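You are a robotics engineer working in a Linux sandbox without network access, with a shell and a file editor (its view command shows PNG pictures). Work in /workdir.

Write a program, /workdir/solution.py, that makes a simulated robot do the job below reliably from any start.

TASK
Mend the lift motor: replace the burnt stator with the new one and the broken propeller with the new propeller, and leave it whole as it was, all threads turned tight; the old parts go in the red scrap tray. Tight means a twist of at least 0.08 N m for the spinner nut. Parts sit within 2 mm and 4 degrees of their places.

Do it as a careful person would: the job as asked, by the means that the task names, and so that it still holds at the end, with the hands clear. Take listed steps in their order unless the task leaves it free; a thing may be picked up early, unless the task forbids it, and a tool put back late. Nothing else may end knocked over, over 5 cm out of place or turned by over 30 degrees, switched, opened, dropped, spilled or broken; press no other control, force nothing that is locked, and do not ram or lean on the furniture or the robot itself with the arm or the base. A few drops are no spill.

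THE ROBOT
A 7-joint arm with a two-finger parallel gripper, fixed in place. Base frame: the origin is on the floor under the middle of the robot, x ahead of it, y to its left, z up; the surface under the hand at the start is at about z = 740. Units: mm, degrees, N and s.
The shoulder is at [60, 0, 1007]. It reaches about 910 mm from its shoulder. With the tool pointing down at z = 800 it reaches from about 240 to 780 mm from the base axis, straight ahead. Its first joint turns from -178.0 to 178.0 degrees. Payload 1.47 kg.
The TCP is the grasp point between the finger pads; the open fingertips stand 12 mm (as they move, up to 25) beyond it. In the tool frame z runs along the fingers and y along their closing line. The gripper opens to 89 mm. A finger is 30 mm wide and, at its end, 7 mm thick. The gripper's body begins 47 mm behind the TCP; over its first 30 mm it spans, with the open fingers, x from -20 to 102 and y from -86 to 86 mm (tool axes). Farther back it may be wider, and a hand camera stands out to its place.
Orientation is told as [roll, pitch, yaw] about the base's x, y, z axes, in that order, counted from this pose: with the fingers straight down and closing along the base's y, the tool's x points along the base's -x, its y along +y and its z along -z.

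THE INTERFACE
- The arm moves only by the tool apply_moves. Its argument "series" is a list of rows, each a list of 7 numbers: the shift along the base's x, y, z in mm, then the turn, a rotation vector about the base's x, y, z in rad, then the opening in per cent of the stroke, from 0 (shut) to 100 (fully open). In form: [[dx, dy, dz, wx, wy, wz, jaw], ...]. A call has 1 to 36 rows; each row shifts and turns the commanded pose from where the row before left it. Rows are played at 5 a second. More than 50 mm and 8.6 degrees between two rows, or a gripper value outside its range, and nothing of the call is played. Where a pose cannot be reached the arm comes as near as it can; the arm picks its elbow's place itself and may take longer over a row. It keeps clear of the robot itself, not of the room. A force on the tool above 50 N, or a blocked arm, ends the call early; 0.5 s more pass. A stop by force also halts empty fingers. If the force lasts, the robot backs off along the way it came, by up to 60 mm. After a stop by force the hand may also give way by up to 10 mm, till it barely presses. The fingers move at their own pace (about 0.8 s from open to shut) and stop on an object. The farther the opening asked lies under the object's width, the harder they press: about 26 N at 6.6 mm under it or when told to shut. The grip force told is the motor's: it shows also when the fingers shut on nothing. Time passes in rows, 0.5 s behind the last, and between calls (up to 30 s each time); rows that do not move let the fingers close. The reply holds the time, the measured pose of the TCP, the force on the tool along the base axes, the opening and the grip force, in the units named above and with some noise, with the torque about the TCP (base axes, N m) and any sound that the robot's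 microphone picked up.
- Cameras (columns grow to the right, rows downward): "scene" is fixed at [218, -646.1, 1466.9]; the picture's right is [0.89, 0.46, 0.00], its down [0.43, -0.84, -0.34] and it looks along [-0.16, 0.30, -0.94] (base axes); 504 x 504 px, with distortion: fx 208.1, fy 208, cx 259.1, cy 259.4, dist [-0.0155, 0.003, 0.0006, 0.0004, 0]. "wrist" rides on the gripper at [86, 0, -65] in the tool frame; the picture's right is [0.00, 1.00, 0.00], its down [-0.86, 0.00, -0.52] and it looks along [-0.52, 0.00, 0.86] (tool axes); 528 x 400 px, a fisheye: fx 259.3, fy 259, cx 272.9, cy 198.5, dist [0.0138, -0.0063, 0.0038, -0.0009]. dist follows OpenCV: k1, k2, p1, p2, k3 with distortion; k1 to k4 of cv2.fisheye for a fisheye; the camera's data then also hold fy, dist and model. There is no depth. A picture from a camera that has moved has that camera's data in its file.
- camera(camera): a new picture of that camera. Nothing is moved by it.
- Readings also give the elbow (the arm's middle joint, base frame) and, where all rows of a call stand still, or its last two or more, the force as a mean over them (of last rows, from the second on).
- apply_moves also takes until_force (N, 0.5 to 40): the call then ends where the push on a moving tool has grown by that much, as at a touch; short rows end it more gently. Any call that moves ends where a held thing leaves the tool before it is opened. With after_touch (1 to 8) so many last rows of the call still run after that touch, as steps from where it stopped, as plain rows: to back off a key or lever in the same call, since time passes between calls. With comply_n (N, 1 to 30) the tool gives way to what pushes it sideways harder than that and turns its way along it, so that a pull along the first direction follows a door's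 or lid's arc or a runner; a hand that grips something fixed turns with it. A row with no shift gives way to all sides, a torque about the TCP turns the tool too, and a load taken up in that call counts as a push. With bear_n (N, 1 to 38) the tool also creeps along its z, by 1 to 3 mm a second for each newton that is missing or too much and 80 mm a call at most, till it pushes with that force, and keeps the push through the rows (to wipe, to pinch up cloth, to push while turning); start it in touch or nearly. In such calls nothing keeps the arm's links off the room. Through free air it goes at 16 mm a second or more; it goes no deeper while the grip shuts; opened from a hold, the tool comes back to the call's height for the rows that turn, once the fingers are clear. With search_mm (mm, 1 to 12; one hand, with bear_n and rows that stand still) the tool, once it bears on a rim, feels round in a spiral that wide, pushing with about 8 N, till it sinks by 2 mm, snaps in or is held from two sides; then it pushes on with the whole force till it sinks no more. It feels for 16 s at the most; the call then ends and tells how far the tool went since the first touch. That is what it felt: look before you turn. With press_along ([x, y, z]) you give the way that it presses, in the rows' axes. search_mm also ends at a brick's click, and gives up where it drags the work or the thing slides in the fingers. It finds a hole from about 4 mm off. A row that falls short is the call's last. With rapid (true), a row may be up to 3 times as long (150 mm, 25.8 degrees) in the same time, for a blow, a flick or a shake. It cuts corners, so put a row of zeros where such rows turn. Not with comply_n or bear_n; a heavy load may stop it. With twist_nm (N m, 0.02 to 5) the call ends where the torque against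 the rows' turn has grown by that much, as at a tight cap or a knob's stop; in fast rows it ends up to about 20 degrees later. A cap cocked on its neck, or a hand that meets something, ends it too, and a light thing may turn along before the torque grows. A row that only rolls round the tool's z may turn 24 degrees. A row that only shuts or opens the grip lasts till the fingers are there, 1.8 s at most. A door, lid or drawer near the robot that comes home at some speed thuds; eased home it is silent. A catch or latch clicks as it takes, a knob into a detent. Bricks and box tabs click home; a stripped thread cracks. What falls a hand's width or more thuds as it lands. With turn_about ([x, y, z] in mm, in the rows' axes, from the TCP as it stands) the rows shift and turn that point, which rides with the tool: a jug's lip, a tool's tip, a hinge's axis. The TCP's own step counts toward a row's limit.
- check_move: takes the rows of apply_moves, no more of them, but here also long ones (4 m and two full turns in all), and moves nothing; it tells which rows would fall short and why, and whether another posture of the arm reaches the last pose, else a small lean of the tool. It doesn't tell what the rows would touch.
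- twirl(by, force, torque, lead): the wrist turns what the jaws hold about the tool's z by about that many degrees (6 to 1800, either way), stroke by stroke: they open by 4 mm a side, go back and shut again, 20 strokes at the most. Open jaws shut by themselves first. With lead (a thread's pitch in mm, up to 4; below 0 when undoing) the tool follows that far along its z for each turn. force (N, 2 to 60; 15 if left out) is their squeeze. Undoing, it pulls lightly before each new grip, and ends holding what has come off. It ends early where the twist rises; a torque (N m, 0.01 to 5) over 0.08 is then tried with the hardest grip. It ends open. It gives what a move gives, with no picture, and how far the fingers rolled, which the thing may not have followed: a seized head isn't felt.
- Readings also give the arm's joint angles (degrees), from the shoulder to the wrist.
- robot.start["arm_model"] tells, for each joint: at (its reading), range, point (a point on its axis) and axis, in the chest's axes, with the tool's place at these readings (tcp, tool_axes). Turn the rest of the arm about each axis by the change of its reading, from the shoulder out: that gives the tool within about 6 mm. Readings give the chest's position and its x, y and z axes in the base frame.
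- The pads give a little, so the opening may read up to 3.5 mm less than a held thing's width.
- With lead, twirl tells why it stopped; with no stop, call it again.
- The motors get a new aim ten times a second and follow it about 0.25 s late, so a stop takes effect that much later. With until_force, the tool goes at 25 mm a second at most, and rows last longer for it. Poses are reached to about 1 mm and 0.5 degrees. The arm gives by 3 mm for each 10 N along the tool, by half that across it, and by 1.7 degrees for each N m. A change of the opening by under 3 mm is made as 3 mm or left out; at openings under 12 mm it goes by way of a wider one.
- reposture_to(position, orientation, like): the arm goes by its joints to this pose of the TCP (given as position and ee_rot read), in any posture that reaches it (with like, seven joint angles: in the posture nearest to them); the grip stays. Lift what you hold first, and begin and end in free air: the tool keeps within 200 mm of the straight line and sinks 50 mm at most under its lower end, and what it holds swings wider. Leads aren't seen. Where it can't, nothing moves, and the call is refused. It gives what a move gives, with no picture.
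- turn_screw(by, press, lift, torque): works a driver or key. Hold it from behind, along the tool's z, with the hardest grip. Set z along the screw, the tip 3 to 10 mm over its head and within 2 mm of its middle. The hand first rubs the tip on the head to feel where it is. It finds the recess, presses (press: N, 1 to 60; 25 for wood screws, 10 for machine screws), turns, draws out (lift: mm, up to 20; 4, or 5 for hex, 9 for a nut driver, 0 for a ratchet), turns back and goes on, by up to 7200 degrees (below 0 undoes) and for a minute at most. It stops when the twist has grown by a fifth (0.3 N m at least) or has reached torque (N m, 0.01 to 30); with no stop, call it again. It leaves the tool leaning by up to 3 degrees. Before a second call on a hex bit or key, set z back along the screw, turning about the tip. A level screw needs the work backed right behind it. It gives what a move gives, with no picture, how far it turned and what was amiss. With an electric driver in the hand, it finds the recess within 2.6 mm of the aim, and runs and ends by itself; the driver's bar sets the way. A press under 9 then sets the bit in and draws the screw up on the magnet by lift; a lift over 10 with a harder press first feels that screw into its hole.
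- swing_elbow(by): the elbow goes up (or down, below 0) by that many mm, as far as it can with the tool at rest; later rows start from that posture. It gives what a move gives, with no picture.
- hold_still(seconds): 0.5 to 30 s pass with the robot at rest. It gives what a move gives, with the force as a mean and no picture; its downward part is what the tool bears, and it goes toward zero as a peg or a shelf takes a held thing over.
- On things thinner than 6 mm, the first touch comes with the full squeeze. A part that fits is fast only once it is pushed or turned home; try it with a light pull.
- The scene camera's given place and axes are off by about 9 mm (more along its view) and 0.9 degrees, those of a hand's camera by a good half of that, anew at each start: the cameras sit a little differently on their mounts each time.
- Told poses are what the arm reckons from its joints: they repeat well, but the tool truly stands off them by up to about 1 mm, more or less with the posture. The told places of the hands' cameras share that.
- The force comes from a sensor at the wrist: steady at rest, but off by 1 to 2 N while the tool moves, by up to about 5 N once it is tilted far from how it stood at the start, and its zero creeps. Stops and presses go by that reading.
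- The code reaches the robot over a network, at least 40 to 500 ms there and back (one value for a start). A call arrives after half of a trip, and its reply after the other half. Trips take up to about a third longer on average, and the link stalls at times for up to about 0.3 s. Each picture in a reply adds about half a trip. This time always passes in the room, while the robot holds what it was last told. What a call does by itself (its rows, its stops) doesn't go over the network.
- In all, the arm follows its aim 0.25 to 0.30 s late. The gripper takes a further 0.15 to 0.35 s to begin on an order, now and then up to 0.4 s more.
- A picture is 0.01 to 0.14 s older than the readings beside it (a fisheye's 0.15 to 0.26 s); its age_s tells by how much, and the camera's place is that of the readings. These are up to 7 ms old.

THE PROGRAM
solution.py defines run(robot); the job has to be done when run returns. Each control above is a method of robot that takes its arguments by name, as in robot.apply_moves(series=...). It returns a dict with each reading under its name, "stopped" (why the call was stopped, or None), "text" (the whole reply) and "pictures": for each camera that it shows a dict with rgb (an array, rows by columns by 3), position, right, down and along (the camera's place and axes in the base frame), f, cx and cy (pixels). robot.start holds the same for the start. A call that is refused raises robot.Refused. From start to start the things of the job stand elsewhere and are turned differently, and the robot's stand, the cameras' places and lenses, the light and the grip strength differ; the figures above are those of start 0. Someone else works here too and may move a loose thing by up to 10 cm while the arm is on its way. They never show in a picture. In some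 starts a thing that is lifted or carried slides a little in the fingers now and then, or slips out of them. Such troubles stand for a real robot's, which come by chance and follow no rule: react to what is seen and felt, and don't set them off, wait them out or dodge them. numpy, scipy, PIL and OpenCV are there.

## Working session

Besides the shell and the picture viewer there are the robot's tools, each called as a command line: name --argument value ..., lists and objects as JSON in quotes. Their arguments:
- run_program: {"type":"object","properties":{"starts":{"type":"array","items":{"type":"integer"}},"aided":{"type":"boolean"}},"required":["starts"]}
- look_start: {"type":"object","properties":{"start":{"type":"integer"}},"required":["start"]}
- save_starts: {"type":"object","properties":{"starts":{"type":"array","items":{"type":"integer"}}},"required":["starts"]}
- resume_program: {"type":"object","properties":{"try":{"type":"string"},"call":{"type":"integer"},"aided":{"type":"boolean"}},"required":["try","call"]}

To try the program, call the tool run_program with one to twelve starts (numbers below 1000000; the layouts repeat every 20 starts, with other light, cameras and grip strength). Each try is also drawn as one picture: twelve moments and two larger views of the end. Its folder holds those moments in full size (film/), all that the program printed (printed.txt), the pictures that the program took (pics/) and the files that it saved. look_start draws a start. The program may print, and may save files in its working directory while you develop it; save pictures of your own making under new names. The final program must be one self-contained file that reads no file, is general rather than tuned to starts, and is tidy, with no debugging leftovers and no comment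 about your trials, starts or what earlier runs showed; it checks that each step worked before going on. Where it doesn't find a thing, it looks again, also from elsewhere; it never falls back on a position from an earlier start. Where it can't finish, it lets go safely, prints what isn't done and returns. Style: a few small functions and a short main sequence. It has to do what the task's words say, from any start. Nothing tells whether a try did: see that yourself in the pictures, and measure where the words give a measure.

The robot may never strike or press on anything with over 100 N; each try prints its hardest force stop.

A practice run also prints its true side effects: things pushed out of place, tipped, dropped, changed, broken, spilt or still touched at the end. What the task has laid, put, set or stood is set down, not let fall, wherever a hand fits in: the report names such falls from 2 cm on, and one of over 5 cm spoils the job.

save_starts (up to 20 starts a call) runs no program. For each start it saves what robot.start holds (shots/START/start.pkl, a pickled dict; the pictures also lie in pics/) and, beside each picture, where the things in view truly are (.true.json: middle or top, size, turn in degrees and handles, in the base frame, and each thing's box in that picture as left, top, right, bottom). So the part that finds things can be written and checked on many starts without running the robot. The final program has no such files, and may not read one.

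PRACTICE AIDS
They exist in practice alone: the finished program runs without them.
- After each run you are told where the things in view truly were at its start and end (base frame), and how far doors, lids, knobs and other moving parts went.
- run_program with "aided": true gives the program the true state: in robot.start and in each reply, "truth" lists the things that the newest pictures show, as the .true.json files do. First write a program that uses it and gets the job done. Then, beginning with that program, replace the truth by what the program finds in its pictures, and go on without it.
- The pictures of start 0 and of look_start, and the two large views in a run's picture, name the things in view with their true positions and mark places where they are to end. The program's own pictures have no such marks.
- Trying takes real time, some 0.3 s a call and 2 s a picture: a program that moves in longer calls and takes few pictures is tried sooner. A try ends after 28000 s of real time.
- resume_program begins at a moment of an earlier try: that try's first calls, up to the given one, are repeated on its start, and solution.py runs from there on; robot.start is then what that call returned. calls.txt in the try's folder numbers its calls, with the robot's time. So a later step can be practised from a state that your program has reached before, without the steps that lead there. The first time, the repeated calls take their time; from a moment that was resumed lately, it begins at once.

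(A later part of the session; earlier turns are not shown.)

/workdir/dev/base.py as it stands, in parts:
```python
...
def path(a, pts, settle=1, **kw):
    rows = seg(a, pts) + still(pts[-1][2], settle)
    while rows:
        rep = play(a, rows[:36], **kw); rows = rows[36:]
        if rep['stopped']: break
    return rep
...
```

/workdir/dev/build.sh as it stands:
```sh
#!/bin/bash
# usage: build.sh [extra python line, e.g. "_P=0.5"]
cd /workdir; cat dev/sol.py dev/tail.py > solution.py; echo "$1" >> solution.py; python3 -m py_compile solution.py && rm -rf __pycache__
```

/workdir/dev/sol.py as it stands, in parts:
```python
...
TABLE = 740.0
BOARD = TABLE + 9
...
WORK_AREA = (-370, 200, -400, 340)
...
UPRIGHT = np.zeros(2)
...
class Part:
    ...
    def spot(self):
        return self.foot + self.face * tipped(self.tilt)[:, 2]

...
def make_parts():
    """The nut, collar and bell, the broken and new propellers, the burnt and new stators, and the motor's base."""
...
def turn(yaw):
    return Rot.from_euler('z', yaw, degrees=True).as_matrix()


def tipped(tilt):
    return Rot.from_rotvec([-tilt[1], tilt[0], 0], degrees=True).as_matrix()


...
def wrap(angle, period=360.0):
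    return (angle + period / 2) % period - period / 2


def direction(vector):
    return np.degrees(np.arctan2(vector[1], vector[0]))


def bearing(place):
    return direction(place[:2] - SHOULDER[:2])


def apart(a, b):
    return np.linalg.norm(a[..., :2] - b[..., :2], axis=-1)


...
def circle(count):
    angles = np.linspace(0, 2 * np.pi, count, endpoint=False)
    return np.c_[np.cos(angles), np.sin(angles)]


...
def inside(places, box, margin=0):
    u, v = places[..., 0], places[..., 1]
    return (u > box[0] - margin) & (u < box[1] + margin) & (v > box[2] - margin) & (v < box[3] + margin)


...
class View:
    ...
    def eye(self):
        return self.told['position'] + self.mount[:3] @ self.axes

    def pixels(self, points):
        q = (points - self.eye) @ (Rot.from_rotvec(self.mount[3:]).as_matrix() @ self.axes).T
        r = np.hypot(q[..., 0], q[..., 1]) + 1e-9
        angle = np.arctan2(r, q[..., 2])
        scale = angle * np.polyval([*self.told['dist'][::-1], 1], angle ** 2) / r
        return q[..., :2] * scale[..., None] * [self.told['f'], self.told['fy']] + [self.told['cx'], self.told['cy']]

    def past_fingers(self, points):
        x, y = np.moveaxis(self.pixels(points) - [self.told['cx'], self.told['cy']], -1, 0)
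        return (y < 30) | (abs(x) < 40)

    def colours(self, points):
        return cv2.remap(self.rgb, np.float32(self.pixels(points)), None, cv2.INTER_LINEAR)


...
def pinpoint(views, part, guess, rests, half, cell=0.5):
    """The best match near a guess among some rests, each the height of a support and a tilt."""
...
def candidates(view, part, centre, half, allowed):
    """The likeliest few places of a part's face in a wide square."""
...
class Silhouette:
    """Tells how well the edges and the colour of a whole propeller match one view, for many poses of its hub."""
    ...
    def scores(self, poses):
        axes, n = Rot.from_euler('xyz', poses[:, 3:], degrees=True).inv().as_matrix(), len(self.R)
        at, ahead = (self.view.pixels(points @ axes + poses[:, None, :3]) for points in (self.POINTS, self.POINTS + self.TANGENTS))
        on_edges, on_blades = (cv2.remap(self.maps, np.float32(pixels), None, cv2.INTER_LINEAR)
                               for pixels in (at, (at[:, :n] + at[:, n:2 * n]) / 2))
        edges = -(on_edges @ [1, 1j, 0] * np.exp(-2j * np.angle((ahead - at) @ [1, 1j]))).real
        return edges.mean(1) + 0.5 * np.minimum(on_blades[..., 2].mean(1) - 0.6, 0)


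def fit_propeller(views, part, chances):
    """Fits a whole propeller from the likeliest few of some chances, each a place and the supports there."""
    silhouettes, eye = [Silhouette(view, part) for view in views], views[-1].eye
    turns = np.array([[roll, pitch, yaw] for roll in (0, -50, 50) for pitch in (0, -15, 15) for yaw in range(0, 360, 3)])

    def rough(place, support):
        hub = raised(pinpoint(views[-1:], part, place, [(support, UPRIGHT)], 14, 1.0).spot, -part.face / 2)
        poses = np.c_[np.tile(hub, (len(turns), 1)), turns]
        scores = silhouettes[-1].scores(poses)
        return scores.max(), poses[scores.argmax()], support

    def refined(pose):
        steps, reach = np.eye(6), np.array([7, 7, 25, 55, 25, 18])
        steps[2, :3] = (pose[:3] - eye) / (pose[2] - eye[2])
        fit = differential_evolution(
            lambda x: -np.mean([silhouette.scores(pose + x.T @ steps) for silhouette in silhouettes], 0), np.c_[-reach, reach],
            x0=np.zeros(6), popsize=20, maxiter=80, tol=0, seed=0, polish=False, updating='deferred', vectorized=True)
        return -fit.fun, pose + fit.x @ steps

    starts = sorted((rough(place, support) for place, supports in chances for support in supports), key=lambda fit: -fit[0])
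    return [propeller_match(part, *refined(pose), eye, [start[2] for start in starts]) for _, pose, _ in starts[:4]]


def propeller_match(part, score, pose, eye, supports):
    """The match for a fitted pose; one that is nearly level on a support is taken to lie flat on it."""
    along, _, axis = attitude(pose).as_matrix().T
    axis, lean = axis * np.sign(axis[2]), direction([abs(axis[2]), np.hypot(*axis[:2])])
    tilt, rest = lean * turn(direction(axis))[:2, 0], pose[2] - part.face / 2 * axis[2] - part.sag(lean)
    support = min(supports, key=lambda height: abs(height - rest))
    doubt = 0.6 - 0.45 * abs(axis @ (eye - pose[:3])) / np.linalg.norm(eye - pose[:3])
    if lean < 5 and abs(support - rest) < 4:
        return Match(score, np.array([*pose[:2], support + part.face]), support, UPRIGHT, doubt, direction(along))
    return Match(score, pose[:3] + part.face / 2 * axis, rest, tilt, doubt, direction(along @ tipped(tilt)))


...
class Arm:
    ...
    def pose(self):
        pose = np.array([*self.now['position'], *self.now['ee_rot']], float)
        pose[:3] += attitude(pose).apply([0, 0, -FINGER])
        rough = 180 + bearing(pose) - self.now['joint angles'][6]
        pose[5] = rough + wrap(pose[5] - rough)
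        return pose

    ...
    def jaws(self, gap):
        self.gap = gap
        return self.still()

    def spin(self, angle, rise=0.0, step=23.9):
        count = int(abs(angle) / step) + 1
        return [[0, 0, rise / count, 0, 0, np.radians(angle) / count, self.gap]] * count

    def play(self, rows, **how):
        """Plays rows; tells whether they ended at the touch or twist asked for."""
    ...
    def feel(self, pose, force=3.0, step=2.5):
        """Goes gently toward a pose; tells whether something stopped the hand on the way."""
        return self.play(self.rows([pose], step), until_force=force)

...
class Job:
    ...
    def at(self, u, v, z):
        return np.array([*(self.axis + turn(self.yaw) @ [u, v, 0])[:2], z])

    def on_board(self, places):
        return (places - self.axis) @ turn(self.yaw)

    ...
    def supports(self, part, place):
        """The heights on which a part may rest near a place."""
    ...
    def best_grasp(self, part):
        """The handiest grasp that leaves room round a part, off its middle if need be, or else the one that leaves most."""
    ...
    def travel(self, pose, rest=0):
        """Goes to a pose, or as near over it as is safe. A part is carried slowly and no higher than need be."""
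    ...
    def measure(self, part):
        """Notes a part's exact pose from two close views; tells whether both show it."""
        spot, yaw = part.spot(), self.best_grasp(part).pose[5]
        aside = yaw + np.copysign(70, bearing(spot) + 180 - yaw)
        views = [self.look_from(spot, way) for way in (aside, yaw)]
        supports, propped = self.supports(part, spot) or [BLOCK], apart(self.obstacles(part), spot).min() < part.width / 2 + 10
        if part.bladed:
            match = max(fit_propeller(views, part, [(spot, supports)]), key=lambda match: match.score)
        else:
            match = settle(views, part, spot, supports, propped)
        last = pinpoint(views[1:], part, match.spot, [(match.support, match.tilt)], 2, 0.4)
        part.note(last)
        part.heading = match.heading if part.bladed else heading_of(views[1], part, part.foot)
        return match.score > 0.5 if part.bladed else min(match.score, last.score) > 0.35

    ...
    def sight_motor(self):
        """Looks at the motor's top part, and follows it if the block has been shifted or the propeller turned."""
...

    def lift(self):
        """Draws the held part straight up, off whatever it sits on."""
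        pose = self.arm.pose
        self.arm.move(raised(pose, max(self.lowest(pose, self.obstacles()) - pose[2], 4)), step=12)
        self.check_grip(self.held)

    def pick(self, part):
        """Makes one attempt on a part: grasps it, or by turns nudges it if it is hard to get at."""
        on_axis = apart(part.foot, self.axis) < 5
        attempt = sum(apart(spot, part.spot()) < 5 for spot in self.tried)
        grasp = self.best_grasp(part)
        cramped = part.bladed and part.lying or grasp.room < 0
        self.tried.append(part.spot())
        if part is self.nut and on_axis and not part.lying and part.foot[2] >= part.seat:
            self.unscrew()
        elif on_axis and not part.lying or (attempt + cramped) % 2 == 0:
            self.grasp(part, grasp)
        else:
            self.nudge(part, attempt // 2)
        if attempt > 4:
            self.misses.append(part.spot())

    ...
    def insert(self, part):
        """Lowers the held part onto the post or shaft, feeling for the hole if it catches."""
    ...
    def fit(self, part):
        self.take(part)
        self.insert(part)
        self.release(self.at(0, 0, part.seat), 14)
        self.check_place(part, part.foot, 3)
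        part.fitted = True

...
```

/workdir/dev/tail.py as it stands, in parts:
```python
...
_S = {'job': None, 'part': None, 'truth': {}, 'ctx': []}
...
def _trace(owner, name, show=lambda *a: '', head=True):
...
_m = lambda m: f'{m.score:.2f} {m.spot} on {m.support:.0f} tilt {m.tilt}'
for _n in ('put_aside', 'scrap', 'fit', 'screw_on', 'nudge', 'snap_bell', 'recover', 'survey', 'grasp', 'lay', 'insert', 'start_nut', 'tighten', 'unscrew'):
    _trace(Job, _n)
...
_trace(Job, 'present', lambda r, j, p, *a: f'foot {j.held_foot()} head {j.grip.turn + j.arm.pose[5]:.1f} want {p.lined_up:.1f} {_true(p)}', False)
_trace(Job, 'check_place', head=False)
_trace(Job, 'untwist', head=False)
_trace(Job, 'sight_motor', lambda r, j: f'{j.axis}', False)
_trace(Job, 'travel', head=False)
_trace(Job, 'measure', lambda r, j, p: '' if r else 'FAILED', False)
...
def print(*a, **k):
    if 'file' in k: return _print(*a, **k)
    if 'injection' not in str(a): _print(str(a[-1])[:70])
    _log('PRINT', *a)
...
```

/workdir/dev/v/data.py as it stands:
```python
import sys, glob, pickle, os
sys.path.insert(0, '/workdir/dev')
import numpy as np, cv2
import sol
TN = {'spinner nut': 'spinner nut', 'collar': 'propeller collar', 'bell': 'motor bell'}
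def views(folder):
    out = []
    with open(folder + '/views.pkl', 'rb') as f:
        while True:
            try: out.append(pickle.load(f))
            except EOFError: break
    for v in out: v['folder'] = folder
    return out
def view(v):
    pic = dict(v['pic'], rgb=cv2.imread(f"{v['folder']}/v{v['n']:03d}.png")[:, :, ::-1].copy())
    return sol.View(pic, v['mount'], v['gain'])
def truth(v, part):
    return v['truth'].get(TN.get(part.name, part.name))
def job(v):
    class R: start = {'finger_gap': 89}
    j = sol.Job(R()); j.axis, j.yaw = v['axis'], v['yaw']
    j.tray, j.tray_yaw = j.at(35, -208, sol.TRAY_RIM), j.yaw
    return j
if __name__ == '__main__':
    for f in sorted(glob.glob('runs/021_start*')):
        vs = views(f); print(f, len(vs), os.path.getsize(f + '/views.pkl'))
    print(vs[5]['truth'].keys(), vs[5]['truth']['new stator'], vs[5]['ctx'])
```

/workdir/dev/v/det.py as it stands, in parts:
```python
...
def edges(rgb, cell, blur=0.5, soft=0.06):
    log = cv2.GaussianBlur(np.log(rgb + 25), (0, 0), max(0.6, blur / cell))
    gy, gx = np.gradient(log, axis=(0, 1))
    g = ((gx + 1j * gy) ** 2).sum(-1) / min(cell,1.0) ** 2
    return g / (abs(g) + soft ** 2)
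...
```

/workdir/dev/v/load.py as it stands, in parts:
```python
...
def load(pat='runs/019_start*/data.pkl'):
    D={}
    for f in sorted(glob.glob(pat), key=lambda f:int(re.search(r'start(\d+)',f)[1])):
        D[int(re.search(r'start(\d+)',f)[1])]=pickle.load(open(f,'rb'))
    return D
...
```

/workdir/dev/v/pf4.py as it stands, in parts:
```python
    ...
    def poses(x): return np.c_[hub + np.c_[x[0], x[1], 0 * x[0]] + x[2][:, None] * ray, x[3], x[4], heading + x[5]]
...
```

```bash
cd /workdir && python3 - <<'E'
s = open('dev/sol.py').read()
def rep(a, b, n=1):
    global s
    assert s.count(a) == n, (a, s.count(a))
    s = s.replace(a, b)
rep("""        return edges.mean(1) + 0.5 * np.minimum(on_blades[..., 2].mean(1) - 0.6, 0)
""", """        return edges.mean(1) + 0.5 * np.minimum(on_blades[..., 2].mean(1) - 0.6, 0)

    def doubts(self, poses):
        \"\"\"Seen from its side, a propeller looks much like any straight edge.\"\"\"
        rays = Rot.from_euler('xyz', poses[..., 3:], degrees=True).inv().apply(self.view.eye - poses[..., :3])
        return 0.6 - 0.45 * abs(rays[..., 2]) / np.linalg.norm(rays, axis=-1)
""")
rep("        scores = silhouettes[-1].scores(poses)\n", "        scores = last.scores(poses) - last.doubts(poses)\n")
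rep("    silhouettes, eye = [Silhouette(view, part) for view in views], views[-1].eye\n", "    *_, last = silhouettes = [Silhouette(view, part) for view in views]\n")
rep("(pose[:3] - eye) / (pose[2] - eye[2])", "(pose[:3] - last.view.eye) / (pose[2] - last.view.eye[2])")
rep("        return -fit.fun, pose + fit.x @ steps\n", "        return -fit.fun, last.doubts(pose + fit.x @ steps), pose + fit.x @ steps\n")
rep("*refined(pose), eye, [", "*refined(pose), [")
rep("def propeller_match(part, score, pose, eye, supports):", "def propeller_match(part, score, doubt, pose, supports):")
rep("    doubt = 0.6 - 0.45 * abs(axis @ (eye - pose[:3])) / np.linalg.norm(eye - pose[:3])\n", "")
rep("""    def lift(self):""", """    def uncover(self, part):
        \"\"\"Gives the propeller on the motor a quarter turn if a blade keeps the hand from a part.\"\"\"
        arm = self.arm
        for blades in (other for other in (self.broken, self.propeller) if other.fitted):
            if abs(wrap(direction(part.foot - self.axis) - blades.heading, 180)) < 40 and self.best_grasp(part).room < 0:
                pose, arm.gap = self.best_grasp(blades).pose, blades.width + 14
                self.travel(pose)
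                arm.feel(pose, 4, 5)
                arm.play(arm.jaws(0) + arm.spin(np.copysign(90, bearing(pose) + 180 - pose[5])) + arm.jaws(blades.width + 14))
                self.sight_motor()

    def lift(self):""")
rep("""        grasp = self.best_grasp(part)
        cramped""", """        if not on_axis:
            self.uncover(part)
        grasp = self.best_grasp(part)
        cramped""")
open('dev/sol.py', 'w').write(s)
t = open('dev/tail.py').read()
t = t.replace("'nudge', ", "'nudge', 'uncover', ")
t = t.replace("_trace(Job, 'check_place', head=False)", "_trace(Job, 'check_place', head=False)\n_trace(Job, 'pick', head=False)\n_trace(Job, 'best_grasp', lambda r, j, p: f'uv {j.on_board(p.spot())[:2]} room {r.room:.1f} shift {r.shift} yaw {wrap(r.pose[5] - j.yaw):.0f} z {r.pose[2]:.1f}' if _S['ctx'][-1] == 'pick' and not p.fitted else '', False)\n_trace(globals(), 'fit_propeller', lambda r, *a: ' '.join(f'[{m.score:.2f} {m.doubt:.2f} {m.spot}]' for m in r[:3]), False)")
open('dev/tail.py', 'w').write(t)
E
cd dev/v; export OMP_NUM_THREADS=1 OPENBLAS_NUM_THREADS=1; python3 pf6.py 0 > /tmp/e0 2>&1 & cd /workdir/dev/v; export OMP_NUM_THREADS=1; python3 pf6.py 1 > /tmp/e1 2>&1; wait; cat /tmp/e0 /tmp/e1
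```

```text
025_start6 125 SEARCH False tilt 20 False
026_start10 152 SEARCH False tilt 82 False
29 139
[[0.74 0.2  0.11 0.   0.05 1.65 0.59]
 [0.82 0.94 0.5  0.   0.32 2.31 0.92]
 [0.87 1.34 0.67 1.17 0.58 2.96 1.89]]
026_start1 338 bro tilt 39 False score 0.42 xy 7.7 z -3.7 tilt -0 head 13
027_start1 428 SEARCH True tilt 22 [129. -98. -11.]
027_start1 432 bro tilt 22 False score 0.36 xy 156.9 z -24.7 tilt -3 head 59
31 115
[[0.52 0.32 0.04 0.   0.03 1.64 0.59]
 [0.79 0.84 0.5  0.   0.28 2.11 1.1 ]
 [0.85 1.58 0.56 1.94 0.82 2.81 1.77]]
```

```bash
cd /workdir/dev/v && cat > pf9.py <<'E'
import sys; sys.path.insert(0, '/workdir/dev/v')
from data import *
from sol import *
np.set_printoptions(precision=2, suppress=True, linewidth=200)
C = pickle.load(open('/tmp/props.pkl', 'rb')); P, T = {'bro': [], 'new': []}, []
hsv = lambda rgb: cv2.cvtColor(np.float32(rgb) / 255, cv2.COLOR_RGB2HSV)[0]
for k, c in C.items():
    t = c['t']
    if 3 < t['tilt'] < 177 or k[0] < '023': continue
    for v in (c['far'][:2] + [p[1] for p in c['pairs'][:1]]):
        V = view(v); j = job(v); pts = np.array(t['centre']) + np.outer([-60, -50, 30, 40, 50, 60], turn(t['yaw'])[:, 0])
        ok = lambda p: ((V.pixels(p) > 5) & (V.pixels(p) < [520, 390])).all(1) & V.past_fingers(p)
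        P[k[1][:3]] += list(hsv(V.colours(pts[None]))[ok(pts)])
        pts = np.array([j.at(u, w, TABLE) for u in (-120, -200, 190) for w in (-200, -100, 40, 120)]); T += list(hsv(V.colours(pts[None]))[ok(pts)])
for n, a in (*P.items(), ('table', T)): print(n, len(a), *np.percentile(a, [3, 10, 50, 90, 97], axis=0).T)
E
python3 pf9.py
```

```text
bro 590 [34.76 35.9  37.89 41.48 42.9 ] [0.25 0.27 0.29 0.32 0.34] [0.43 0.53 0.7  0.9  0.97]
new 102 [ 26.03  27.95  31.43 149.35 185.39] [0.05 0.06 0.07 0.11 0.12] [0.62 0.82 0.93 0.99 1.  ]
table 527 [ 9.72 31.32 33.18 34.6  36.32] [0.3  0.33 0.38 0.42 0.63] [0.43 0.53 0.68 0.86 0.93]
```

```bash
cd /workdir && sed -i 's/^BEIGE = .*/BEIGE = (33.5, 60), (0.12, 0.36), (0.15, 9)/' dev/sol.py && cat > dev/v/pf10.py <<'E'
import sys; sys.path.insert(0, '/workdir/dev/v')
from data import *
from sol import *
import sol
out = []
for f in sorted(glob.glob('/workdir/runs/02[1-7]_start*')):
    if not os.path.exists(f + '/views.pkl'): continue
    for v in views(f):
        t = v['truth'].get('broken propeller')
        if v['part'] == 'broken propeller' and v['ctx'][-1] == 'scrap' and t and t['foot_top_z'][0] == 753:
            V = view(v); p = make_parts()[3]; h = np.array(t['centre']) + 15 * turn(t['yaw'])[:, 0]
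            a = pinpoint([V], p, h, [(753, UPRIGHT)], 6).score
            p.pieces = [((((25, 60), (0.12, 0.45), (0.15, 9)) if c else None), d) for c, d in p.pieces]
            out.append((round(float(a), 2), round(float(pinpoint([V], p, h, [(753, UPRIGHT)], 6).score), 2), round(float(Silhouette(V, make_parts()[3]).scores(np.array([[*h, 0, 0, t['yaw'] + 180]]))[0]), 2)))
            break
print(sorted(out))
E
cd dev/v; python3 pf10.py;  export OMP_NUM_THREADS=1 OPENBLAS_NUM_THREADS=1; python3 pf6.py 0 > /tmp/e0 2>&1 & cd /workdir/dev/v; export OMP_NUM_THREADS=1; python3 pf6.py 1 > /tmp/e1 2>&1; wait; cat /tmp/e0 /tmp/e1
```

```text
[(0.7, 0.7, 0.84), (0.75, 0.75, 0.68), (0.75, 0.75, 0.75), (0.75, 0.75, 0.82), (0.75, 0.75, 0.84), (0.76, 0.76, 0.52), (0.76, 0.76, 0.61), (0.76, 0.76, 0.79), (0.77, 0.77, 0.71), (0.77, 0.77, 0.8), (0.77, 0.77, 0.85), (0.77, 0.77, 0.86), (0.77, 0.77, 0.86), (0.78, 0.78, 0.82), (0.78, 0.78, 0.84), (0.78, 0.78, 0.85), (0.79, 0.79, 0.44), (0.79, 0.79, 0.8), (0.79, 0.79, 0.83), (0.79, 0.79, 0.83), (0.79, 0.79, 0.87), (0.79, 0.79, 0.87), (0.8, 0.8, 0.48), (0.8, 0.8, 0.53), (0.8, 0.8, 0.8), (0.8, 0.8, 0.85), (0.81, 0.81, 0.69), (0.81, 0.81, 0.81), (0.82, 0.82, 0.77), (0.82, 0.82, 0.88), (0.84, 0.84, 0.84)]
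025_start6 125 SEARCH False tilt 20 False
026_start1 350 bro tilt 35 False score 0.34 xy 7.1 z 11.0 tilt 12 head -5
026_start10 152 SEARCH False tilt 82 False
29 126
[[0.71 0.2  0.17 0.   0.06 1.55 0.57]
 [0.82 0.92 0.5  0.   0.38 1.78 0.66]
 [0.87 1.33 0.87 1.46 0.68 2.45 1.82]]
026_start1 173 SEARCH False tilt 10 False
026_start1 338 bro tilt 39 False score 0.43 xy 5.6 z -0.9 tilt 36 head 16
027_start1 428 SEARCH True tilt 22 [126. -98.  -8.]
027_start1 432 bro tilt 22 False score 0.15 xy 141.2 z -8.2 tilt 52 head 58
30 108
[[0.54 0.32 0.14 0.   0.03 1.61 0.59]
 [0.78 0.86 0.5  0.   0.29 1.95 0.97]
 [0.85 1.65 0.67 2.36 0.81 2.4  1.77]]
```

```bash
cd /workdir && sed -i 's/^BEIGE = .*/BEIGE = (25, 60), (0.12, 0.45), (0.15, 9)/' dev/sol.py && cd dev/v && cat > pf8.py <<'E'
import sys; sys.path.insert(0, '/workdir/dev/v')
from data import *
from sol import *
np.set_printoptions(precision=0, suppress=True, linewidth=200)
L = []
for f, n in (('027_start1', 428), ('025_start6', 125)):
    v = next(v for v in views('/workdir/runs/' + f) if v['n'] == n); V = view(v); j = job(v); part = j.broken; t = truth(v, part)
    for p in [j.burnt, j.bell]: p.foot, p.tilt, p.fitted = j.at(0, 0, p.seat), UPRIGHT, True
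    h = np.array(t['centre']) + 15 * turn(t['yaw'])[:, 0]; c = np.array([*(h + [20, -25, 0])[:2], BOARD + 11])
    P = [*candidates(V, part, c, 125, V.past_fingers), j.axis]
    M = fit_propeller([V], part, [(p, j.supports(part, p)) for p in P if j.supports(part, p)])
    im = cv2.resize(np.clip(V.rgb[..., ::-1], 0, 255).astype(np.uint8), None, fx=1.3, fy=1.3)
    print(f, h, j.axis, [(round(float(m.score), 2), round(float(m.doubt), 2), m.spot) for m in M])
    for m in M:
        for q in V.pixels((Silhouette.POINTS - [0, 0, 5.5]) @ (tipped(m.tilt) @ turn(m.heading)).T + m.spot): cv2.circle(im, tuple(map(int, q * 1.3)), 1, (0, 255, 0), -1)
    for p in P: cv2.circle(im, tuple(map(int, V.pixels(p) * 1.3)), 3, (0, 0, 255), -1)
    L.append(im)
cv2.imwrite('/tmp/a.png', np.hstack(L))
E
python3 pf8.py
```

```text
027_start1 [ 450. -394.  776.] [ 472. -366.  812.] [(0.51, 0.15, array([ 559., -516.,  761.])), (0.51, 0.16, array([ 574., -495.,  768.])), (0.51, 0.15, array([ 580., -491.,  764.])), (0.51, 0.15, array([ 579., -491.,  765.]))]
025_start6 [ 437. -401.  823.] [ 436. -401.  820.] [(0.5, 0.33, array([ 456., -378.,  803.])), (0.5, 0.33, array([ 456., -378.,  803.])), (0.62, 0.38, array([ 443., -394.,  825.])), (0.62, 0.38, array([ 443., -394.,  826.]))]
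```

View /tmp/a.png

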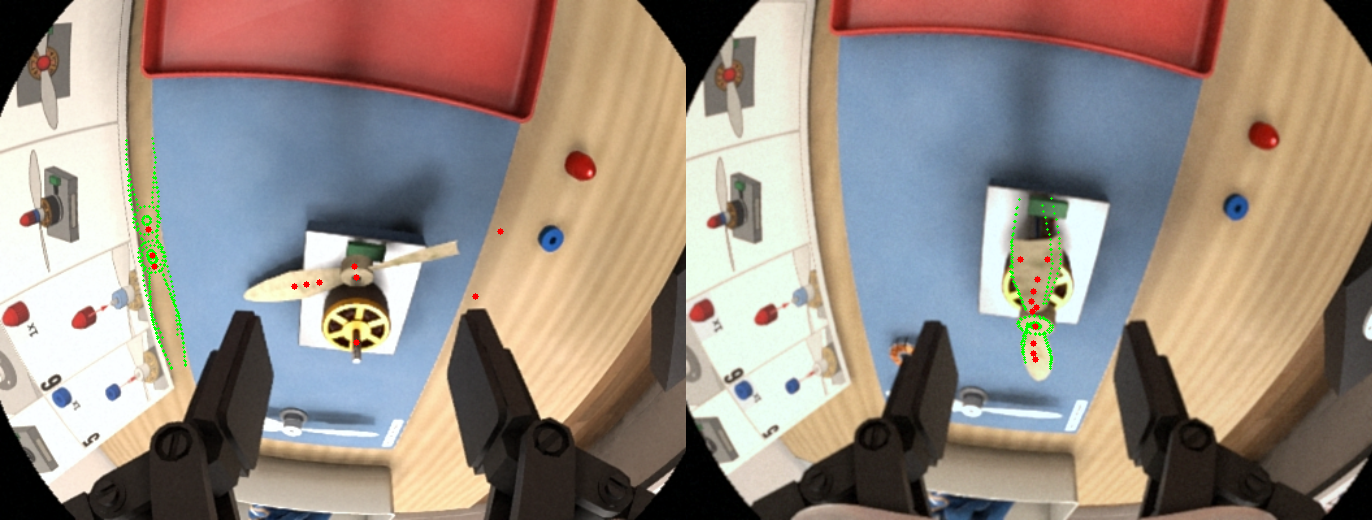

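```bash
cd /workdir && python3 - <<'E'
s = open('dev/sol.py').read()
def rep(a, b, n=1):
    global s
    assert s.count(a) == n, (a, s.count(a))
    s = s.replace(a, b)
a, b = s.index("        return edges.mean(1) + 0.5"), s.index("def fit_propeller(")
s = s[:a] + """        blades, rim, hole = (piece.mean(1) for piece in np.split(edges, [2 * n, 2 * n + len(self.RING)], 1))
        return 0.55 * blades + 0.15 * rim + 0.3 * hole + 0.5 * np.minimum(on_blades[..., 2].mean(1) - 0.6, 0)


""" + s[b:]
rep("last.scores(poses) - last.doubts(poses)", "last.scores(poses)")
rep("-fit.fun, last.doubts(pose + fit.x @ steps), pose", "-fit.fun, pose")
rep("def propeller_match(part, score, doubt, pose, supports):", "def propeller_match(part, score, pose, supports):")
rep("UPRIGHT, doubt, direction(along))", "UPRIGHT, 0.2, direction(along))")
rep("tilt, doubt, direction(along @", "tilt, 0.2, direction(along @")
open('dev/sol.py', 'w').write(s)
E
cat > dev/v/pf11.py <<'E'
import sys, time; sys.path.insert(0, '/workdir/dev/v')
from data import *
from sol import *
C = pickle.load(open('/tmp/props.pkl', 'rb')); half_ = int(sys.argv[1]); T, F = [], []
def hub(t, name): return np.array(t['centre'], float) + (15 * turn(t['yaw'])[:, 0] if 'bro' in name else 0)
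def miss(view, p, q):
    d = (p - view.eye); d /= np.linalg.norm(d); w = q - view.eye
    return np.linalg.norm(w - (w @ d) * d)
for i, (k, c) in enumerate(C.items()):
    t = c['t']; h = hub(t, k[1])
    if (not 3 < t['tilt'] < 177 and i % 8 > 1) or i % 2 != half_ or k[0] < '023': continue
    vis = lambda v, d: 50 < view(v).pixels(h)[0] < 478 and 50 < view(v).pixels(h)[1] < 350 and view(v).past_fingers(h) and np.linalg.norm(view(v).eye - h) < d
    for v in [v for v in c['far'] if vis(v, 600)][:2]:
        j = job(v); part = j.broken if 'bro' in k[1] else j.propeller; V = view(v)
        for p in [j.burnt, j.bell]: p.foot, p.tilt, p.fitted = j.at(0, 0, p.seat), UPRIGHT, True
        ok = lambda places: V.past_fingers(places) & inside(j.on_board(places), WORK_AREA) & (apart(places, j.at(45, 200, 0)) > 18 * ('bro' in k[1]))
        P = [*candidates(V, part, np.array([*(h + [20, -25, 0])[:2], BOARD + 11]), 125 if v['ctx'][-1] == 'locate' else 280, ok), j.axis]
        ch = [(p, j.supports(part, p)) for p in P if j.supports(part, p)]
        good = [m.score for m in fit_propeller([V], part, ch) if miss(V, m.spot, h + [0, 0, 5]) < 8]
        far = [x for x in ch if miss(V, x[0], h) > 110]
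        bad = [m.score for m in fit_propeller([V], part, far) if miss(V, m.spot, h + [0, 0, 5]) > 8] if far else []
        T.append(max(good, default=0)); F.append(max(bad, default=0))
        if T[-1] < 0.55 or F[-1] > 0.5: print(k[0], v['n'], v['ctx'][-1], k[1][:3], t['tilt'], f'true {T[-1]:.2f} false {F[-1]:.2f}')
print(len(T), np.percentile(T, [5, 25, 50]).round(2), np.percentile(F, [50, 75, 95, 100]).round(2))
E
cd dev/v; export OMP_NUM_THREADS=1 OPENBLAS_NUM_THREADS=1; python3 pf11.py 0 > /tmp/e0 2>&1 & cd /workdir/dev/v; export OMP_NUM_THREADS=1; python3 pf11.py 1 > /tmp/e1 2>&1; wait; cat /tmp/e0 /tmp/e1;  python3 pf6.py 0 > /tmp/e0 2>&1 & cd /workdir/dev/v; python3 pf6.py 1 > /tmp/e1 2>&1; wait; cat /tmp/e0 /tmp/e1
```

```text
025_start1 133 locate bro 0 true 0.89 false 0.76
025_start1 141 survey bro 0 true 0.82 false 0.65
025_start12 96 locate bro 12 true 0.85 false 0.61
025_start17 96 locate bro 0 true 0.88 false 0.60
025_start6 268 locate new 0 true 0.87 false 0.70
025_start6 285 locate new 0 true 0.88 false 0.53
025_start9 180 locate new 17 true 0.87 false 0.63
026_start1 346 locate bro 35 true 0.85 false 0.68
026_start1 358 locate bro 35 true 0.86 false 0.62
026_start1 390 locate bro 16 true 0.91 false 0.61
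026_start1 402 locate bro 16 true 0.91 false 0.65
026_start1 456 locate bro 17 true 0.90 false 0.62
026_start10 154 survey bro 82 true 0.49 false 0.53
026_start10 156 locate bro 82 true 0.00 false 0.77
026_start4 339 locate bro 18 true 0.75 false 0.58
027_start12 311 locate bro 0 true 0.86 false 0.56
33 [0.61 0.82 0.87] [0.48 0.62 0.72 0.77]
025_start1 111 locate bro 17 true 0.89 false 0.82
025_start1 123 locate bro 17 true 0.86 false 0.78
025_start12 86 locate bro 0 true 0.84 false 0.51
025_start17 106 locate bro 0 true 0.88 false 0.56
025_start9 190 locate new 23 true 0.91 false 0.55
026_start1 368 locate bro 33 true 0.85 false 0.66
026_start1 380 locate bro 33 true 0.86 false 0.66
026_start1 412 locate bro 16 true 0.85 false 0.65
026_start1 486 locate bro 17 true 0.90 false 0.64
026_start4 312 locate bro 19 true 0.76 false 0.61
027_start1 428 locate bro 22 true 0.00 false 0.80
027_start1 434 locate bro 22 true 0.71 false 0.67
027_start1 851 locate bro 180 true 0.85 false 0.61
28 [0.67 0.79 0.85] [0.49 0.64 0.79 0.82]
026_start10 152 SEARCH False tilt 82 False
30 144
[[0.73 0.14 0.15 0.   0.03 1.81 0.58]
 [0.84 0.93 0.5  0.   0.3  2.37 1.02]
 [0.88 1.34 0.74 1.02 0.59 2.8  1.69]]
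027_start1 428 SEARCH False tilt 22 False
30 123
[[0.71 0.29 0.03 0.   0.03 1.74 0.58]
 [0.82 0.82 0.5  0.   0.26 2.42 1.08]
 [0.86 1.46 0.5  1.82 0.81 2.85 1.76]]
```

```bash
cd /workdir && python3 - <<'E'
s = open('dev/sol.py').read()
a, b = s.index("        edges = -(on_edges @"), s.index("def fit_propeller(")
s = s[:a] + """        field = on_edges @ [1, 1j, 0]
        edges = -(field * np.exp(-2j * np.angle((ahead - at) @ [1, 1j]))).real
        rim, hole = (edges[:, ring].mean(1) - 0.8 * abs(field[:, ring].mean(1)) for ring in np.split(np.arange(2 * n, at.shape[1]), 2))
        return 0.55 * edges[:, :2 * n].mean(1) + 0.15 * rim + 0.3 * hole + 0.5 * np.minimum(on_blades[..., 2].mean(1) - 0.6, 0)


""" + s[b:]
open('dev/sol.py', 'w').write(s)
E
cd dev/v; export OMP_NUM_THREADS=1 OPENBLAS_NUM_THREADS=1; python3 pf11.py 0 > /tmp/e0 2>&1 & cd /workdir/dev/v; export OMP_NUM_THREADS=1; python3 pf11.py 1 > /tmp/e1 2>&1; wait; cat /tmp/e0 /tmp/e1;  python3 pf6.py 0 > /tmp/e0 2>&1 & cd /workdir/dev/v; python3 pf6.py 1 > /tmp/e1 2>&1; wait; cat /tmp/e0 /tmp/e1
```

```text
026_start10 154 survey bro 82 true 0.41 false 0.30
026_start10 156 locate bro 82 true 0.00 false 0.42
33 [0.54 0.79 0.83] [0.29 0.33 0.41 0.43]
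025_start1 111 locate bro 17 true 0.82 false 0.50
28 [0.66 0.77 0.82] [0.28 0.34 0.43 0.5 ]
026_start10 152 SEARCH False tilt 82 False
30 158
[[0.7  0.16 0.11 0.   0.04 1.81 0.63]
 [0.8  0.92 0.5  0.   0.33 2.56 1.1 ]
 [0.84 1.34 0.89 1.12 0.61 3.22 2.3 ]]
31 139
[[0.64 0.28 0.08 0.   0.03 1.74 0.64]
 [0.76 0.83 0.5  0.   0.27 2.44 1.18]
 [0.82 1.5  0.58 1.95 0.82 3.57 2.21]]
```

```bash
cd /workdir && python3 - <<'E'
s = open('dev/sol.py').read()
s = s.replace("UPRIGHT, 0.2, direction(along))", "UPRIGHT, 0.1, direction(along))").replace("tilt, 0.2, direction(along @", "tilt, 0.1, direction(along @").replace("match.score > 0.5 if part.bladed", "match.score > 0.4 if part.bladed")
open('dev/sol.py', 'w').write(s)
E
dev/build.sh "_P=1.0; _SEED=3; _TIMES=2; _ONLY=('broken propeller','new propeller'); TRIES=8"
```

```text
(no output)
```

run_program --starts '[1,2,4,8,10,12,15,19]' --aided true

```text
start 1: the program ran to its end; ended at 1416 s after 589 calls; force stops 0; side effects: none; picture: runs/028_start1/film.png
truly, at the start (base frame, mm): new stator middle [444.0, -176.0, 747.0], turned 34.0 degrees; new propeller middle [645.0, -256.0, 766.0], turned 135.0 degrees; propeller collar middle [472.0, -366.0, 816.0], turned -135.0 degrees; motor bell middle [472.0, -366.0, 802.0], turned -135.0 degrees; spinner nut middle [472.0, -366.0, 833.0], turned -135.0 degrees; burnt stator middle [472.0, -366.0, 785.0], turned -135.0 degrees; broken propeller middle [481.0, -354.0, 806.0], turned -127.0 degrees; lift scrap top [349.0, -537.0, 753.0], turned -135.0 degrees; motor test block middle [472.0, -366.0, 771.0], turned -135.0 degrees; blue project board middle [496.0, -390.0, 756.0], turned -135.0 degrees
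truly, at the end (base frame, mm): new stator middle [472.0, -366.0, 785.0], turned 45.0 degrees; new propeller middle [472.0, -366.0, 806.0], turned -127.0 degrees; propeller collar middle [472.0, -366.0, 816.0], turned -135.0 degrees; motor bell middle [472.0, -366.0, 802.0], turned -133.0 degrees; spinner nut middle [472.0, -366.0, 833.0], turned 104.0 degrees; burnt stator middle [294.0, -516.0, 760.0], turned -135.0 degrees; broken propeller middle [365.0, -533.0, 758.0], turned 136.0 degrees; lift scrap top [349.0, -538.0, 753.0], turned -135.0 degrees; motor test block middle [472.0, -366.0, 771.0], turned -135.0 degrees; blue project board middle [496.0, -391.0, 756.0], turned -135.0 degrees; red scrap tray middle [349.0, -538.0, 761.0], turned -135.0 degrees; lift motor leaflet middle [666.0, -588.0, 873.0], turned -135.0 degrees
the broken propeller is not in the fingers
the broken propeller cannot be found
the broken propeller cannot be found
the broken propeller cannot be found
the new propeller is not in the fingers
the new propeller is not in the fingers
The motor is mended.

start 2: the program ran to its end; ended at 391 s after 167 calls; force stops 0; side effects: none; picture: runs/028_start2/film.png
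truly, at the start (base frame, mm): new stator middle [415.0, -418.0, 753.0], turned -131.0 degrees; new propeller middle [609.0, -433.0, 766.0], turned 135.0 degrees; propeller collar middle [436.0, -542.0, 816.0], turned -135.0 degrees; motor bell middle [436.0, -542.0, 802.0], turned -135.0 degrees; spinner nut middle [436.0, -542.0, 833.0], turned -135.0 degrees; burnt stator middle [436.0, -542.0, 785.0], turned -135.0 degrees; broken propeller middle [445.0, -530.0, 806.0], turned -127.0 degrees; lift scrap top [314.0, -714.0, 753.0], turned -135.0 degrees
truly, at the end (base frame, mm): new stator middle [415.0, -418.0, 753.0], turned -131.0 degrees; new propeller middle [609.0, -433.0, 766.0], turned 135.0 degrees; propeller collar middle [254.0, -340.0, 754.0], turned -29.0 degrees; motor bell middle [245.0, -353.0, 760.0], turned -47.0 degrees; spinner nut middle [263.0, -327.0, 750.0], turned -175.0 degrees; burnt stator middle [436.0, -542.0, 785.0], turned -135.0 degrees; broken propeller middle [261.0, -356.0, 756.0], turned 146.0 degrees; lift scrap top [313.0, -715.0, 753.0], turned -135.0 degrees; motor test block middle [436.0, -542.0, 771.0], turned -135.0 degrees; blue project board middle [461.0, -567.0, 756.0], turned -135.0 degrees; red scrap tray middle [313.0, -715.0, 761.0], turned -135.0 degrees
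stopped in row 14: the held thing left the tool; the commanded pose is
the spinner nut found no rest
the spinner nut found no rest
the spinner nut found no rest
the spinner nut found no rest
the spinner nut found no rest
the spinner nut found no rest
the spinner nut found no rest
the spinner nut found no rest
the spinner nut found no rest
the spinner nut found no rest
the spinner nut found no rest
the spinner nut found no rest
the spinner nut found no rest
the spinner nut found no rest
the spinner nut found no rest
the spinner nut found no rest
the spinner nut found no rest
the spinner nut found no rest
the spinner nut found no rest
the spinner nut found no rest
the spinner nut found no rest
the spinner nut found no rest
the spinner nut found no rest
the spinner nut found no rest
the spinner nut found no rest
the spinner nut found no rest
the spinner nut found no rest
the spinner nut found no rest
Not done: take off the spinner nut; take off the collar; scrap the bro

start 4: the program ran to its end; ended at 1152 s after 513 calls; force stops 0; side effects: none; picture: runs/028_start4/film.png
truly, at the start (base frame, mm): new stator middle [702.0, 112.0, 756.0], turned -50.0 degrees; new propeller middle [637.0, 175.0, 766.0], turned -180.0 degrees; propeller collar middle [592.0, -25.0, 816.0], turned -90.0 degrees; motor bell middle [592.0, -25.0, 802.0], turned -90.0 degrees; spinner nut middle [592.0, -25.0, 833.0], turned -90.0 degrees; broken propeller middle [590.0, -10.0, 806.0], turned -82.0 degrees; lift scrap top [627.0, -233.0, 753.0], turned -90.0 degrees; landing pad middle [607.0, -463.0, 764.0], its own corners [[616.0, -469.0, 741.0], [533.0, -375.0, 750.0], [596.0, -412.0, 830.0], [711.0, -577.0, 741.0]], 19% lying open; red scrap tray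 middle [627.0, -233.0, 761.0], turned -90.0 degrees
truly, at the end (base frame, mm): new stator middle [593.0, -26.0, 785.0], turned -59.0 degrees; new propeller middle [592.0, -26.0, 806.0], turned 98.0 degrees; propeller collar middle [593.0, -26.0, 816.0], turned -91.0 degrees; motor bell middle [592.0, -25.0, 802.0], turned -88.0 degrees; spinner nut middle [592.0, -25.0, 833.0], turned 153.0 degrees; burnt stator middle [573.0, -258.0, 760.0], turned -90.0 degrees; broken propeller middle [634.0, -219.0, 758.0], turned 180.0 degrees; lift scrap top [627.0, -234.0, 753.0], turned -90.0 degrees; motor test block middle [592.0, -25.0, 771.0], turned -90.0 degrees; blue project board middle [627.0, -25.0, 756.0], turned -90.0 degrees; red scrap tray middle [627.0, -234.0, 761.0], turned -90.0 degrees; lift motor leaflet middle [895.0, -43.0, 873.0], turned -94.0 degrees
the broken propeller is not in the fingers
the broken propeller cannot be found
the broken propeller cannot be found
the broken propeller cannot be found
the broken propeller is not in the fingers
The motor is mended.

start 8: the program ran to its end; ended at 1027 s after 363 calls; force stops 0; side effects: none; picture: runs/028_start8/film.png
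truly, at the start (base frame, mm): new stator middle [503.0, -347.0, 756.0], turned -9.0 degrees; new propeller middle [716.0, -327.0, 766.0], turned 135.0 degrees; motor bell middle [542.0, -436.0, 802.0], turned -135.0 degrees; spinner nut middle [542.0, -436.0, 833.0], turned -135.0 degrees; broken propeller middle [551.0, -424.0, 806.0], turned -127.0 degrees; lift scrap top [420.0, -608.0, 753.0], turned -135.0 degrees; landing pad middle [243.0, -757.0, 764.0], its own corners [[245.0, -767.0, 741.0], [253.0, -642.0, 750.0], [271.0, -712.0, 830.0], [236.0, -911.0, 741.0]], 19% lying open
truly, at the end (base frame, mm): new stator middle [503.0, -347.0, 756.0], turned -9.0 degrees; new propeller middle [715.0, -327.0, 766.0], turned 135.0 degrees; propeller collar middle [386.0, -369.0, 744.0], turned -135.0 degrees; motor bell middle [542.0, -436.0, 802.0], turned -135.0 degrees; spinner nut middle [339.0, -414.0, 752.0], turned 36.0 degrees; burnt stator middle [542.0, -436.0, 785.0], turned -135.0 degrees; broken propeller middle [471.0, -540.0, 761.0], turned 144.0 degrees; lift scrap top [419.0, -609.0, 753.0], turned -135.0 degrees; motor test block middle [542.0, -436.0, 771.0], turned -135.0 degrees; blue project board middle [567.0, -461.0, 756.0], turned -135.0 degrees; red scrap tray middle [419.0, -609.0, 761.0], turned -135.0 degrees; lift motor leaflet middle [747.0, -650.0, 873.0], turned -138.0 degrees
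the broken propeller is not in the fingers
the broken propeller cannot be found
the broken propeller cannot be found
the broken propeller cannot be found
the broken propeller cannot be found
the broken propeller cannot be found
Not done: scrap the broken propeller; take off the bell; scrap the bur

start 10: the program ran to its end; ended at 1294 s after 572 calls; force stops 0; side effects: none; picture: runs/028_start10/film.png
truly, at the start (base frame, mm): new stator middle [387.0, -473.0, 756.0], turned 126.0 degrees; new propeller middle [574.0, -468.0, 766.0], turned 135.0 degrees; propeller collar middle [401.0, -578.0, 816.0], turned -135.0 degrees; motor bell middle [401.0, -578.0, 802.0], turned -135.0 degrees; spinner nut middle [401.0, -578.0, 833.0], turned -135.0 degrees; burnt stator middle [401.0, -578.0, 785.0], turned -135.0 degrees; broken propeller middle [410.0, -566.0, 806.0], turned -127.0 degrees; lift scrap top [278.0, -750.0, 753.0], turned -135.0 degrees; motor test block middle [401.0, -578.0, 771.0], turned -135.0 degrees; red scrap tray middle [278.0, -750.0, 761.0], turned -135.0 degrees
truly, at the end (base frame, mm): new stator middle [400.0, -576.0, 785.0], turned 139.0 degrees; new propeller middle [400.0, -576.0, 806.0], turned -127.0 degrees; propeller collar middle [399.0, -576.0, 816.0], turned -133.0 degrees; motor bell middle [399.0, -576.0, 802.0], turned -135.0 degrees; spinner nut middle [399.0, -576.0, 833.0], turned 99.0 degrees; burnt stator middle [223.0, -724.0, 760.0], turned -128.0 degrees; broken propeller middle [272.0, -718.0, 758.0], turned -45.0 degrees; lift scrap top [279.0, -749.0, 753.0], turned -135.0 degrees; motor test block middle [399.0, -576.0, 771.0], turned -135.0 degrees; blue project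 board middle [426.0, -602.0, 756.0], turned -135.0 degrees; red scrap tray middle [279.0, -749.0, 761.0], turned -135.0 degrees; lift motor leaflet middle [606.0, -786.0, 873.0], turned -135.0 degrees
the broken propeller is not in the fingers
the fingers met something over the broken propeller
the broken propeller is not in the fingers
the new propeller is not in the fingers
the new propeller is not in the fingers
the new propeller is not in the fingers
the new propeller cannot be found
the new propeller cannot be found
The motor is mended.

start 12: the program ran to its end; ended at 845 s after 384 calls; force stops 0; side effects: none; picture: runs/028_start12/film.png
truly, at the start (base frame, mm): new stator middle [542.0, -526.0, 756.0], turned 119.0 degrees; new propeller middle [609.0, -362.0, 766.0], turned 135.0 degrees; motor bell middle [436.0, -472.0, 802.0], turned -135.0 degrees; spinner nut middle [436.0, -472.0, 833.0], turned -135.0 degrees; broken propeller middle [445.0, -460.0, 806.0], turned -127.0 degrees; lift scrap top [314.0, -644.0, 753.0], turned -135.0 degrees; red scrap tray middle [314.0, -644.0, 761.0], turned -135.0 degrees; motor test block middle [436.0, -472.0, 771.0], turned -135.0 degrees; blue project board middle [461.0, -496.0, 756.0], turned -135.0 degrees; landing pad middle [137.0, -793.0, 764.0], its own corners [[139.0, -802.0, 741.0], [147.0, -677.0, 750.0], [165.0, -748.0, 830.0], [130.0, -946.0, 741.0]], 19% lying open
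truly, at the end (base frame, mm): new stator middle [436.0, -472.0, 785.0], turned 106.0 degrees; new propeller middle [436.0, -472.0, 806.0], turned -127.0 degrees; propeller collar middle [436.0, -473.0, 816.0], turned -135.0 degrees; motor bell middle [436.0, -472.0, 802.0], turned -14.0 degrees; spinner nut middle [436.0, -472.0, 833.0], turned 110.0 degrees; burnt stator middle [258.0, -622.0, 760.0], turned -131.0 degrees; broken propeller middle [329.0, -639.0, 758.0], turned 132.0 degrees; lift scrap top [314.0, -644.0, 753.0], turned -135.0 degrees; motor test block middle [436.0, -472.0, 771.0], turned -135.0 degrees; blue project board middle [461.0, -497.0, 756.0], turned -135.0 degrees; red scrap tray middle [314.0, -644.0, 761.0], turned -135.0 degrees; lift motor leaflet middle [637.0, -704.0, 873.0], turned -126.0 degrees
stopped in row 6: the held thing left the tool; the commanded pose is 
stopped in row 6: the held thing left the tool; the commanded pose is 
the new propeller is not in the fingers
the new propeller is not in the fingers
the new propeller is not in the fingers
The motor is mended.

start 15: the program ran to its end; ended at 903 s after 320 calls; force stops 0; side effects: none; picture: runs/028_start15/film.png
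truly, at the start (base frame, mm): new stator middle [481.0, -354.0, 753.0], turned 82.0 degrees; new propeller middle [716.0, -327.0, 766.0], turned 135.0 degrees; propeller collar middle [542.0, -436.0, 816.0], turned -135.0 degrees; motor bell middle [542.0, -436.0, 802.0], turned -135.0 degrees; spinner nut middle [542.0, -436.0, 833.0], turned -135.0 degrees; burnt stator middle [542.0, -436.0, 785.0], turned -135.0 degrees; broken propeller middle [551.0, -424.0, 806.0], turned -127.0 degrees; lift scrap top [420.0, -608.0, 753.0], turned -135.0 degrees
truly, at the end (base frame, mm): new stator middle [481.0, -354.0, 753.0], turned 82.0 degrees; new propeller middle [716.0, -327.0, 766.0], turned 135.0 degrees; propeller collar middle [387.0, -369.0, 744.0], turned -135.0 degrees; motor bell middle [542.0, -436.0, 802.0], turned -135.0 degrees; spinner nut middle [341.0, -413.0, 752.0], turned 37.0 degrees; burnt stator middle [542.0, -436.0, 785.0], turned -135.0 degrees; broken propeller middle [429.0, -664.0, 762.0], turned 132.0 degrees; lift scrap top [420.0, -716.0, 752.0], turned -138.0 degrees; motor test block middle [542.0, -436.0, 771.0], turned -135.0 degrees; blue project board middle [567.0, -461.0, 756.0], turned -135.0 degrees; lift motor leaflet middle [745.0, -657.0, 873.0], turned -137.0 degrees; red scrap tray middle [419.0, -717.0, 760.0], turned -138.0 degrees
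truly, parts that move: card spares box inner wall turns from 90 (shut) to 0 (open) degrees: 0 at the start, 0 to 0 on the way, 0 at the end
the fingers met something over the broken propeller
the fingers met something over the broken propeller
the fingers met something over the broken propeller
the broken propeller is not in the tray
the fingers met something over the broken propeller
the broken propeller is not in the tray
Not done: scrap the broken propeller; take off the bell; scrap the bur

start 19: the program ran to its end; ended at 671 s after 278 calls; force stops 0; side effects: none; picture: runs/028_start19/film.png
truly, at the start (base frame, mm): new stator middle [558.0, -496.0, 756.0], turned -77.0 degrees; new propeller middle [609.0, -433.0, 766.0], turned 135.0 degrees; propeller collar middle [436.0, -542.0, 816.0], turned -135.0 degrees; motor bell middle [436.0, -542.0, 802.0], turned -135.0 degrees; spinner nut middle [436.0, -542.0, 833.0], turned -135.0 degrees; burnt stator middle [436.0, -542.0, 785.0], turned -135.0 degrees; broken propeller middle [445.0, -530.0, 806.0], turned -127.0 degrees; lift scrap top [314.0, -714.0, 753.0], turned -135.0 degrees; motor test block middle [436.0, -542.0, 771.0], turned -135.0 degrees
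truly, at the end (base frame, mm): new stator middle [558.0, -496.0, 756.0], turned -77.0 degrees; new propeller middle [610.0, -433.0, 766.0], turned 135.0 degrees; propeller collar middle [279.0, -478.0, 744.0], turned -135.0 degrees; motor bell middle [436.0, -542.0, 802.0], turned -135.0 degrees; spinner nut middle [234.0, -524.0, 752.0], turned 54.0 degrees; broken propeller middle [384.0, -684.0, 754.0], turned 130.0 degrees; lift scrap top [304.0, -722.0, 753.0], turned -137.0 degrees; red scrap tray middle [304.0, -722.0, 761.0], turned -137.0 degrees; motor test block middle [436.0, -542.0, 771.0], turned -135.0 degrees; blue project board middle [461.0, -567.0, 756.0], turned -135.0 degrees; lift motor leaflet middle [642.0, -742.0, 873.0], turned -134.0 degrees; landing pad middle [137.0, -863.0, 764.0], its own corners [[139.0, -873.0, 741.0], [147.0, -748.0, 750.0], [165.0, -818.0, 830.0], [130.0, -1017.0, 741.0]], 19% lying open
the broken propeller is not in the fingers
the broken propeller is not in the fingers
the broken propeller is not in the fingers
the fingers met something over the broken propeller
the fingers met something over the broken propeller
the broken propeller is not in the fingers
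Not done: scrap the broken propeller; take off the bell; scrap the bur
```

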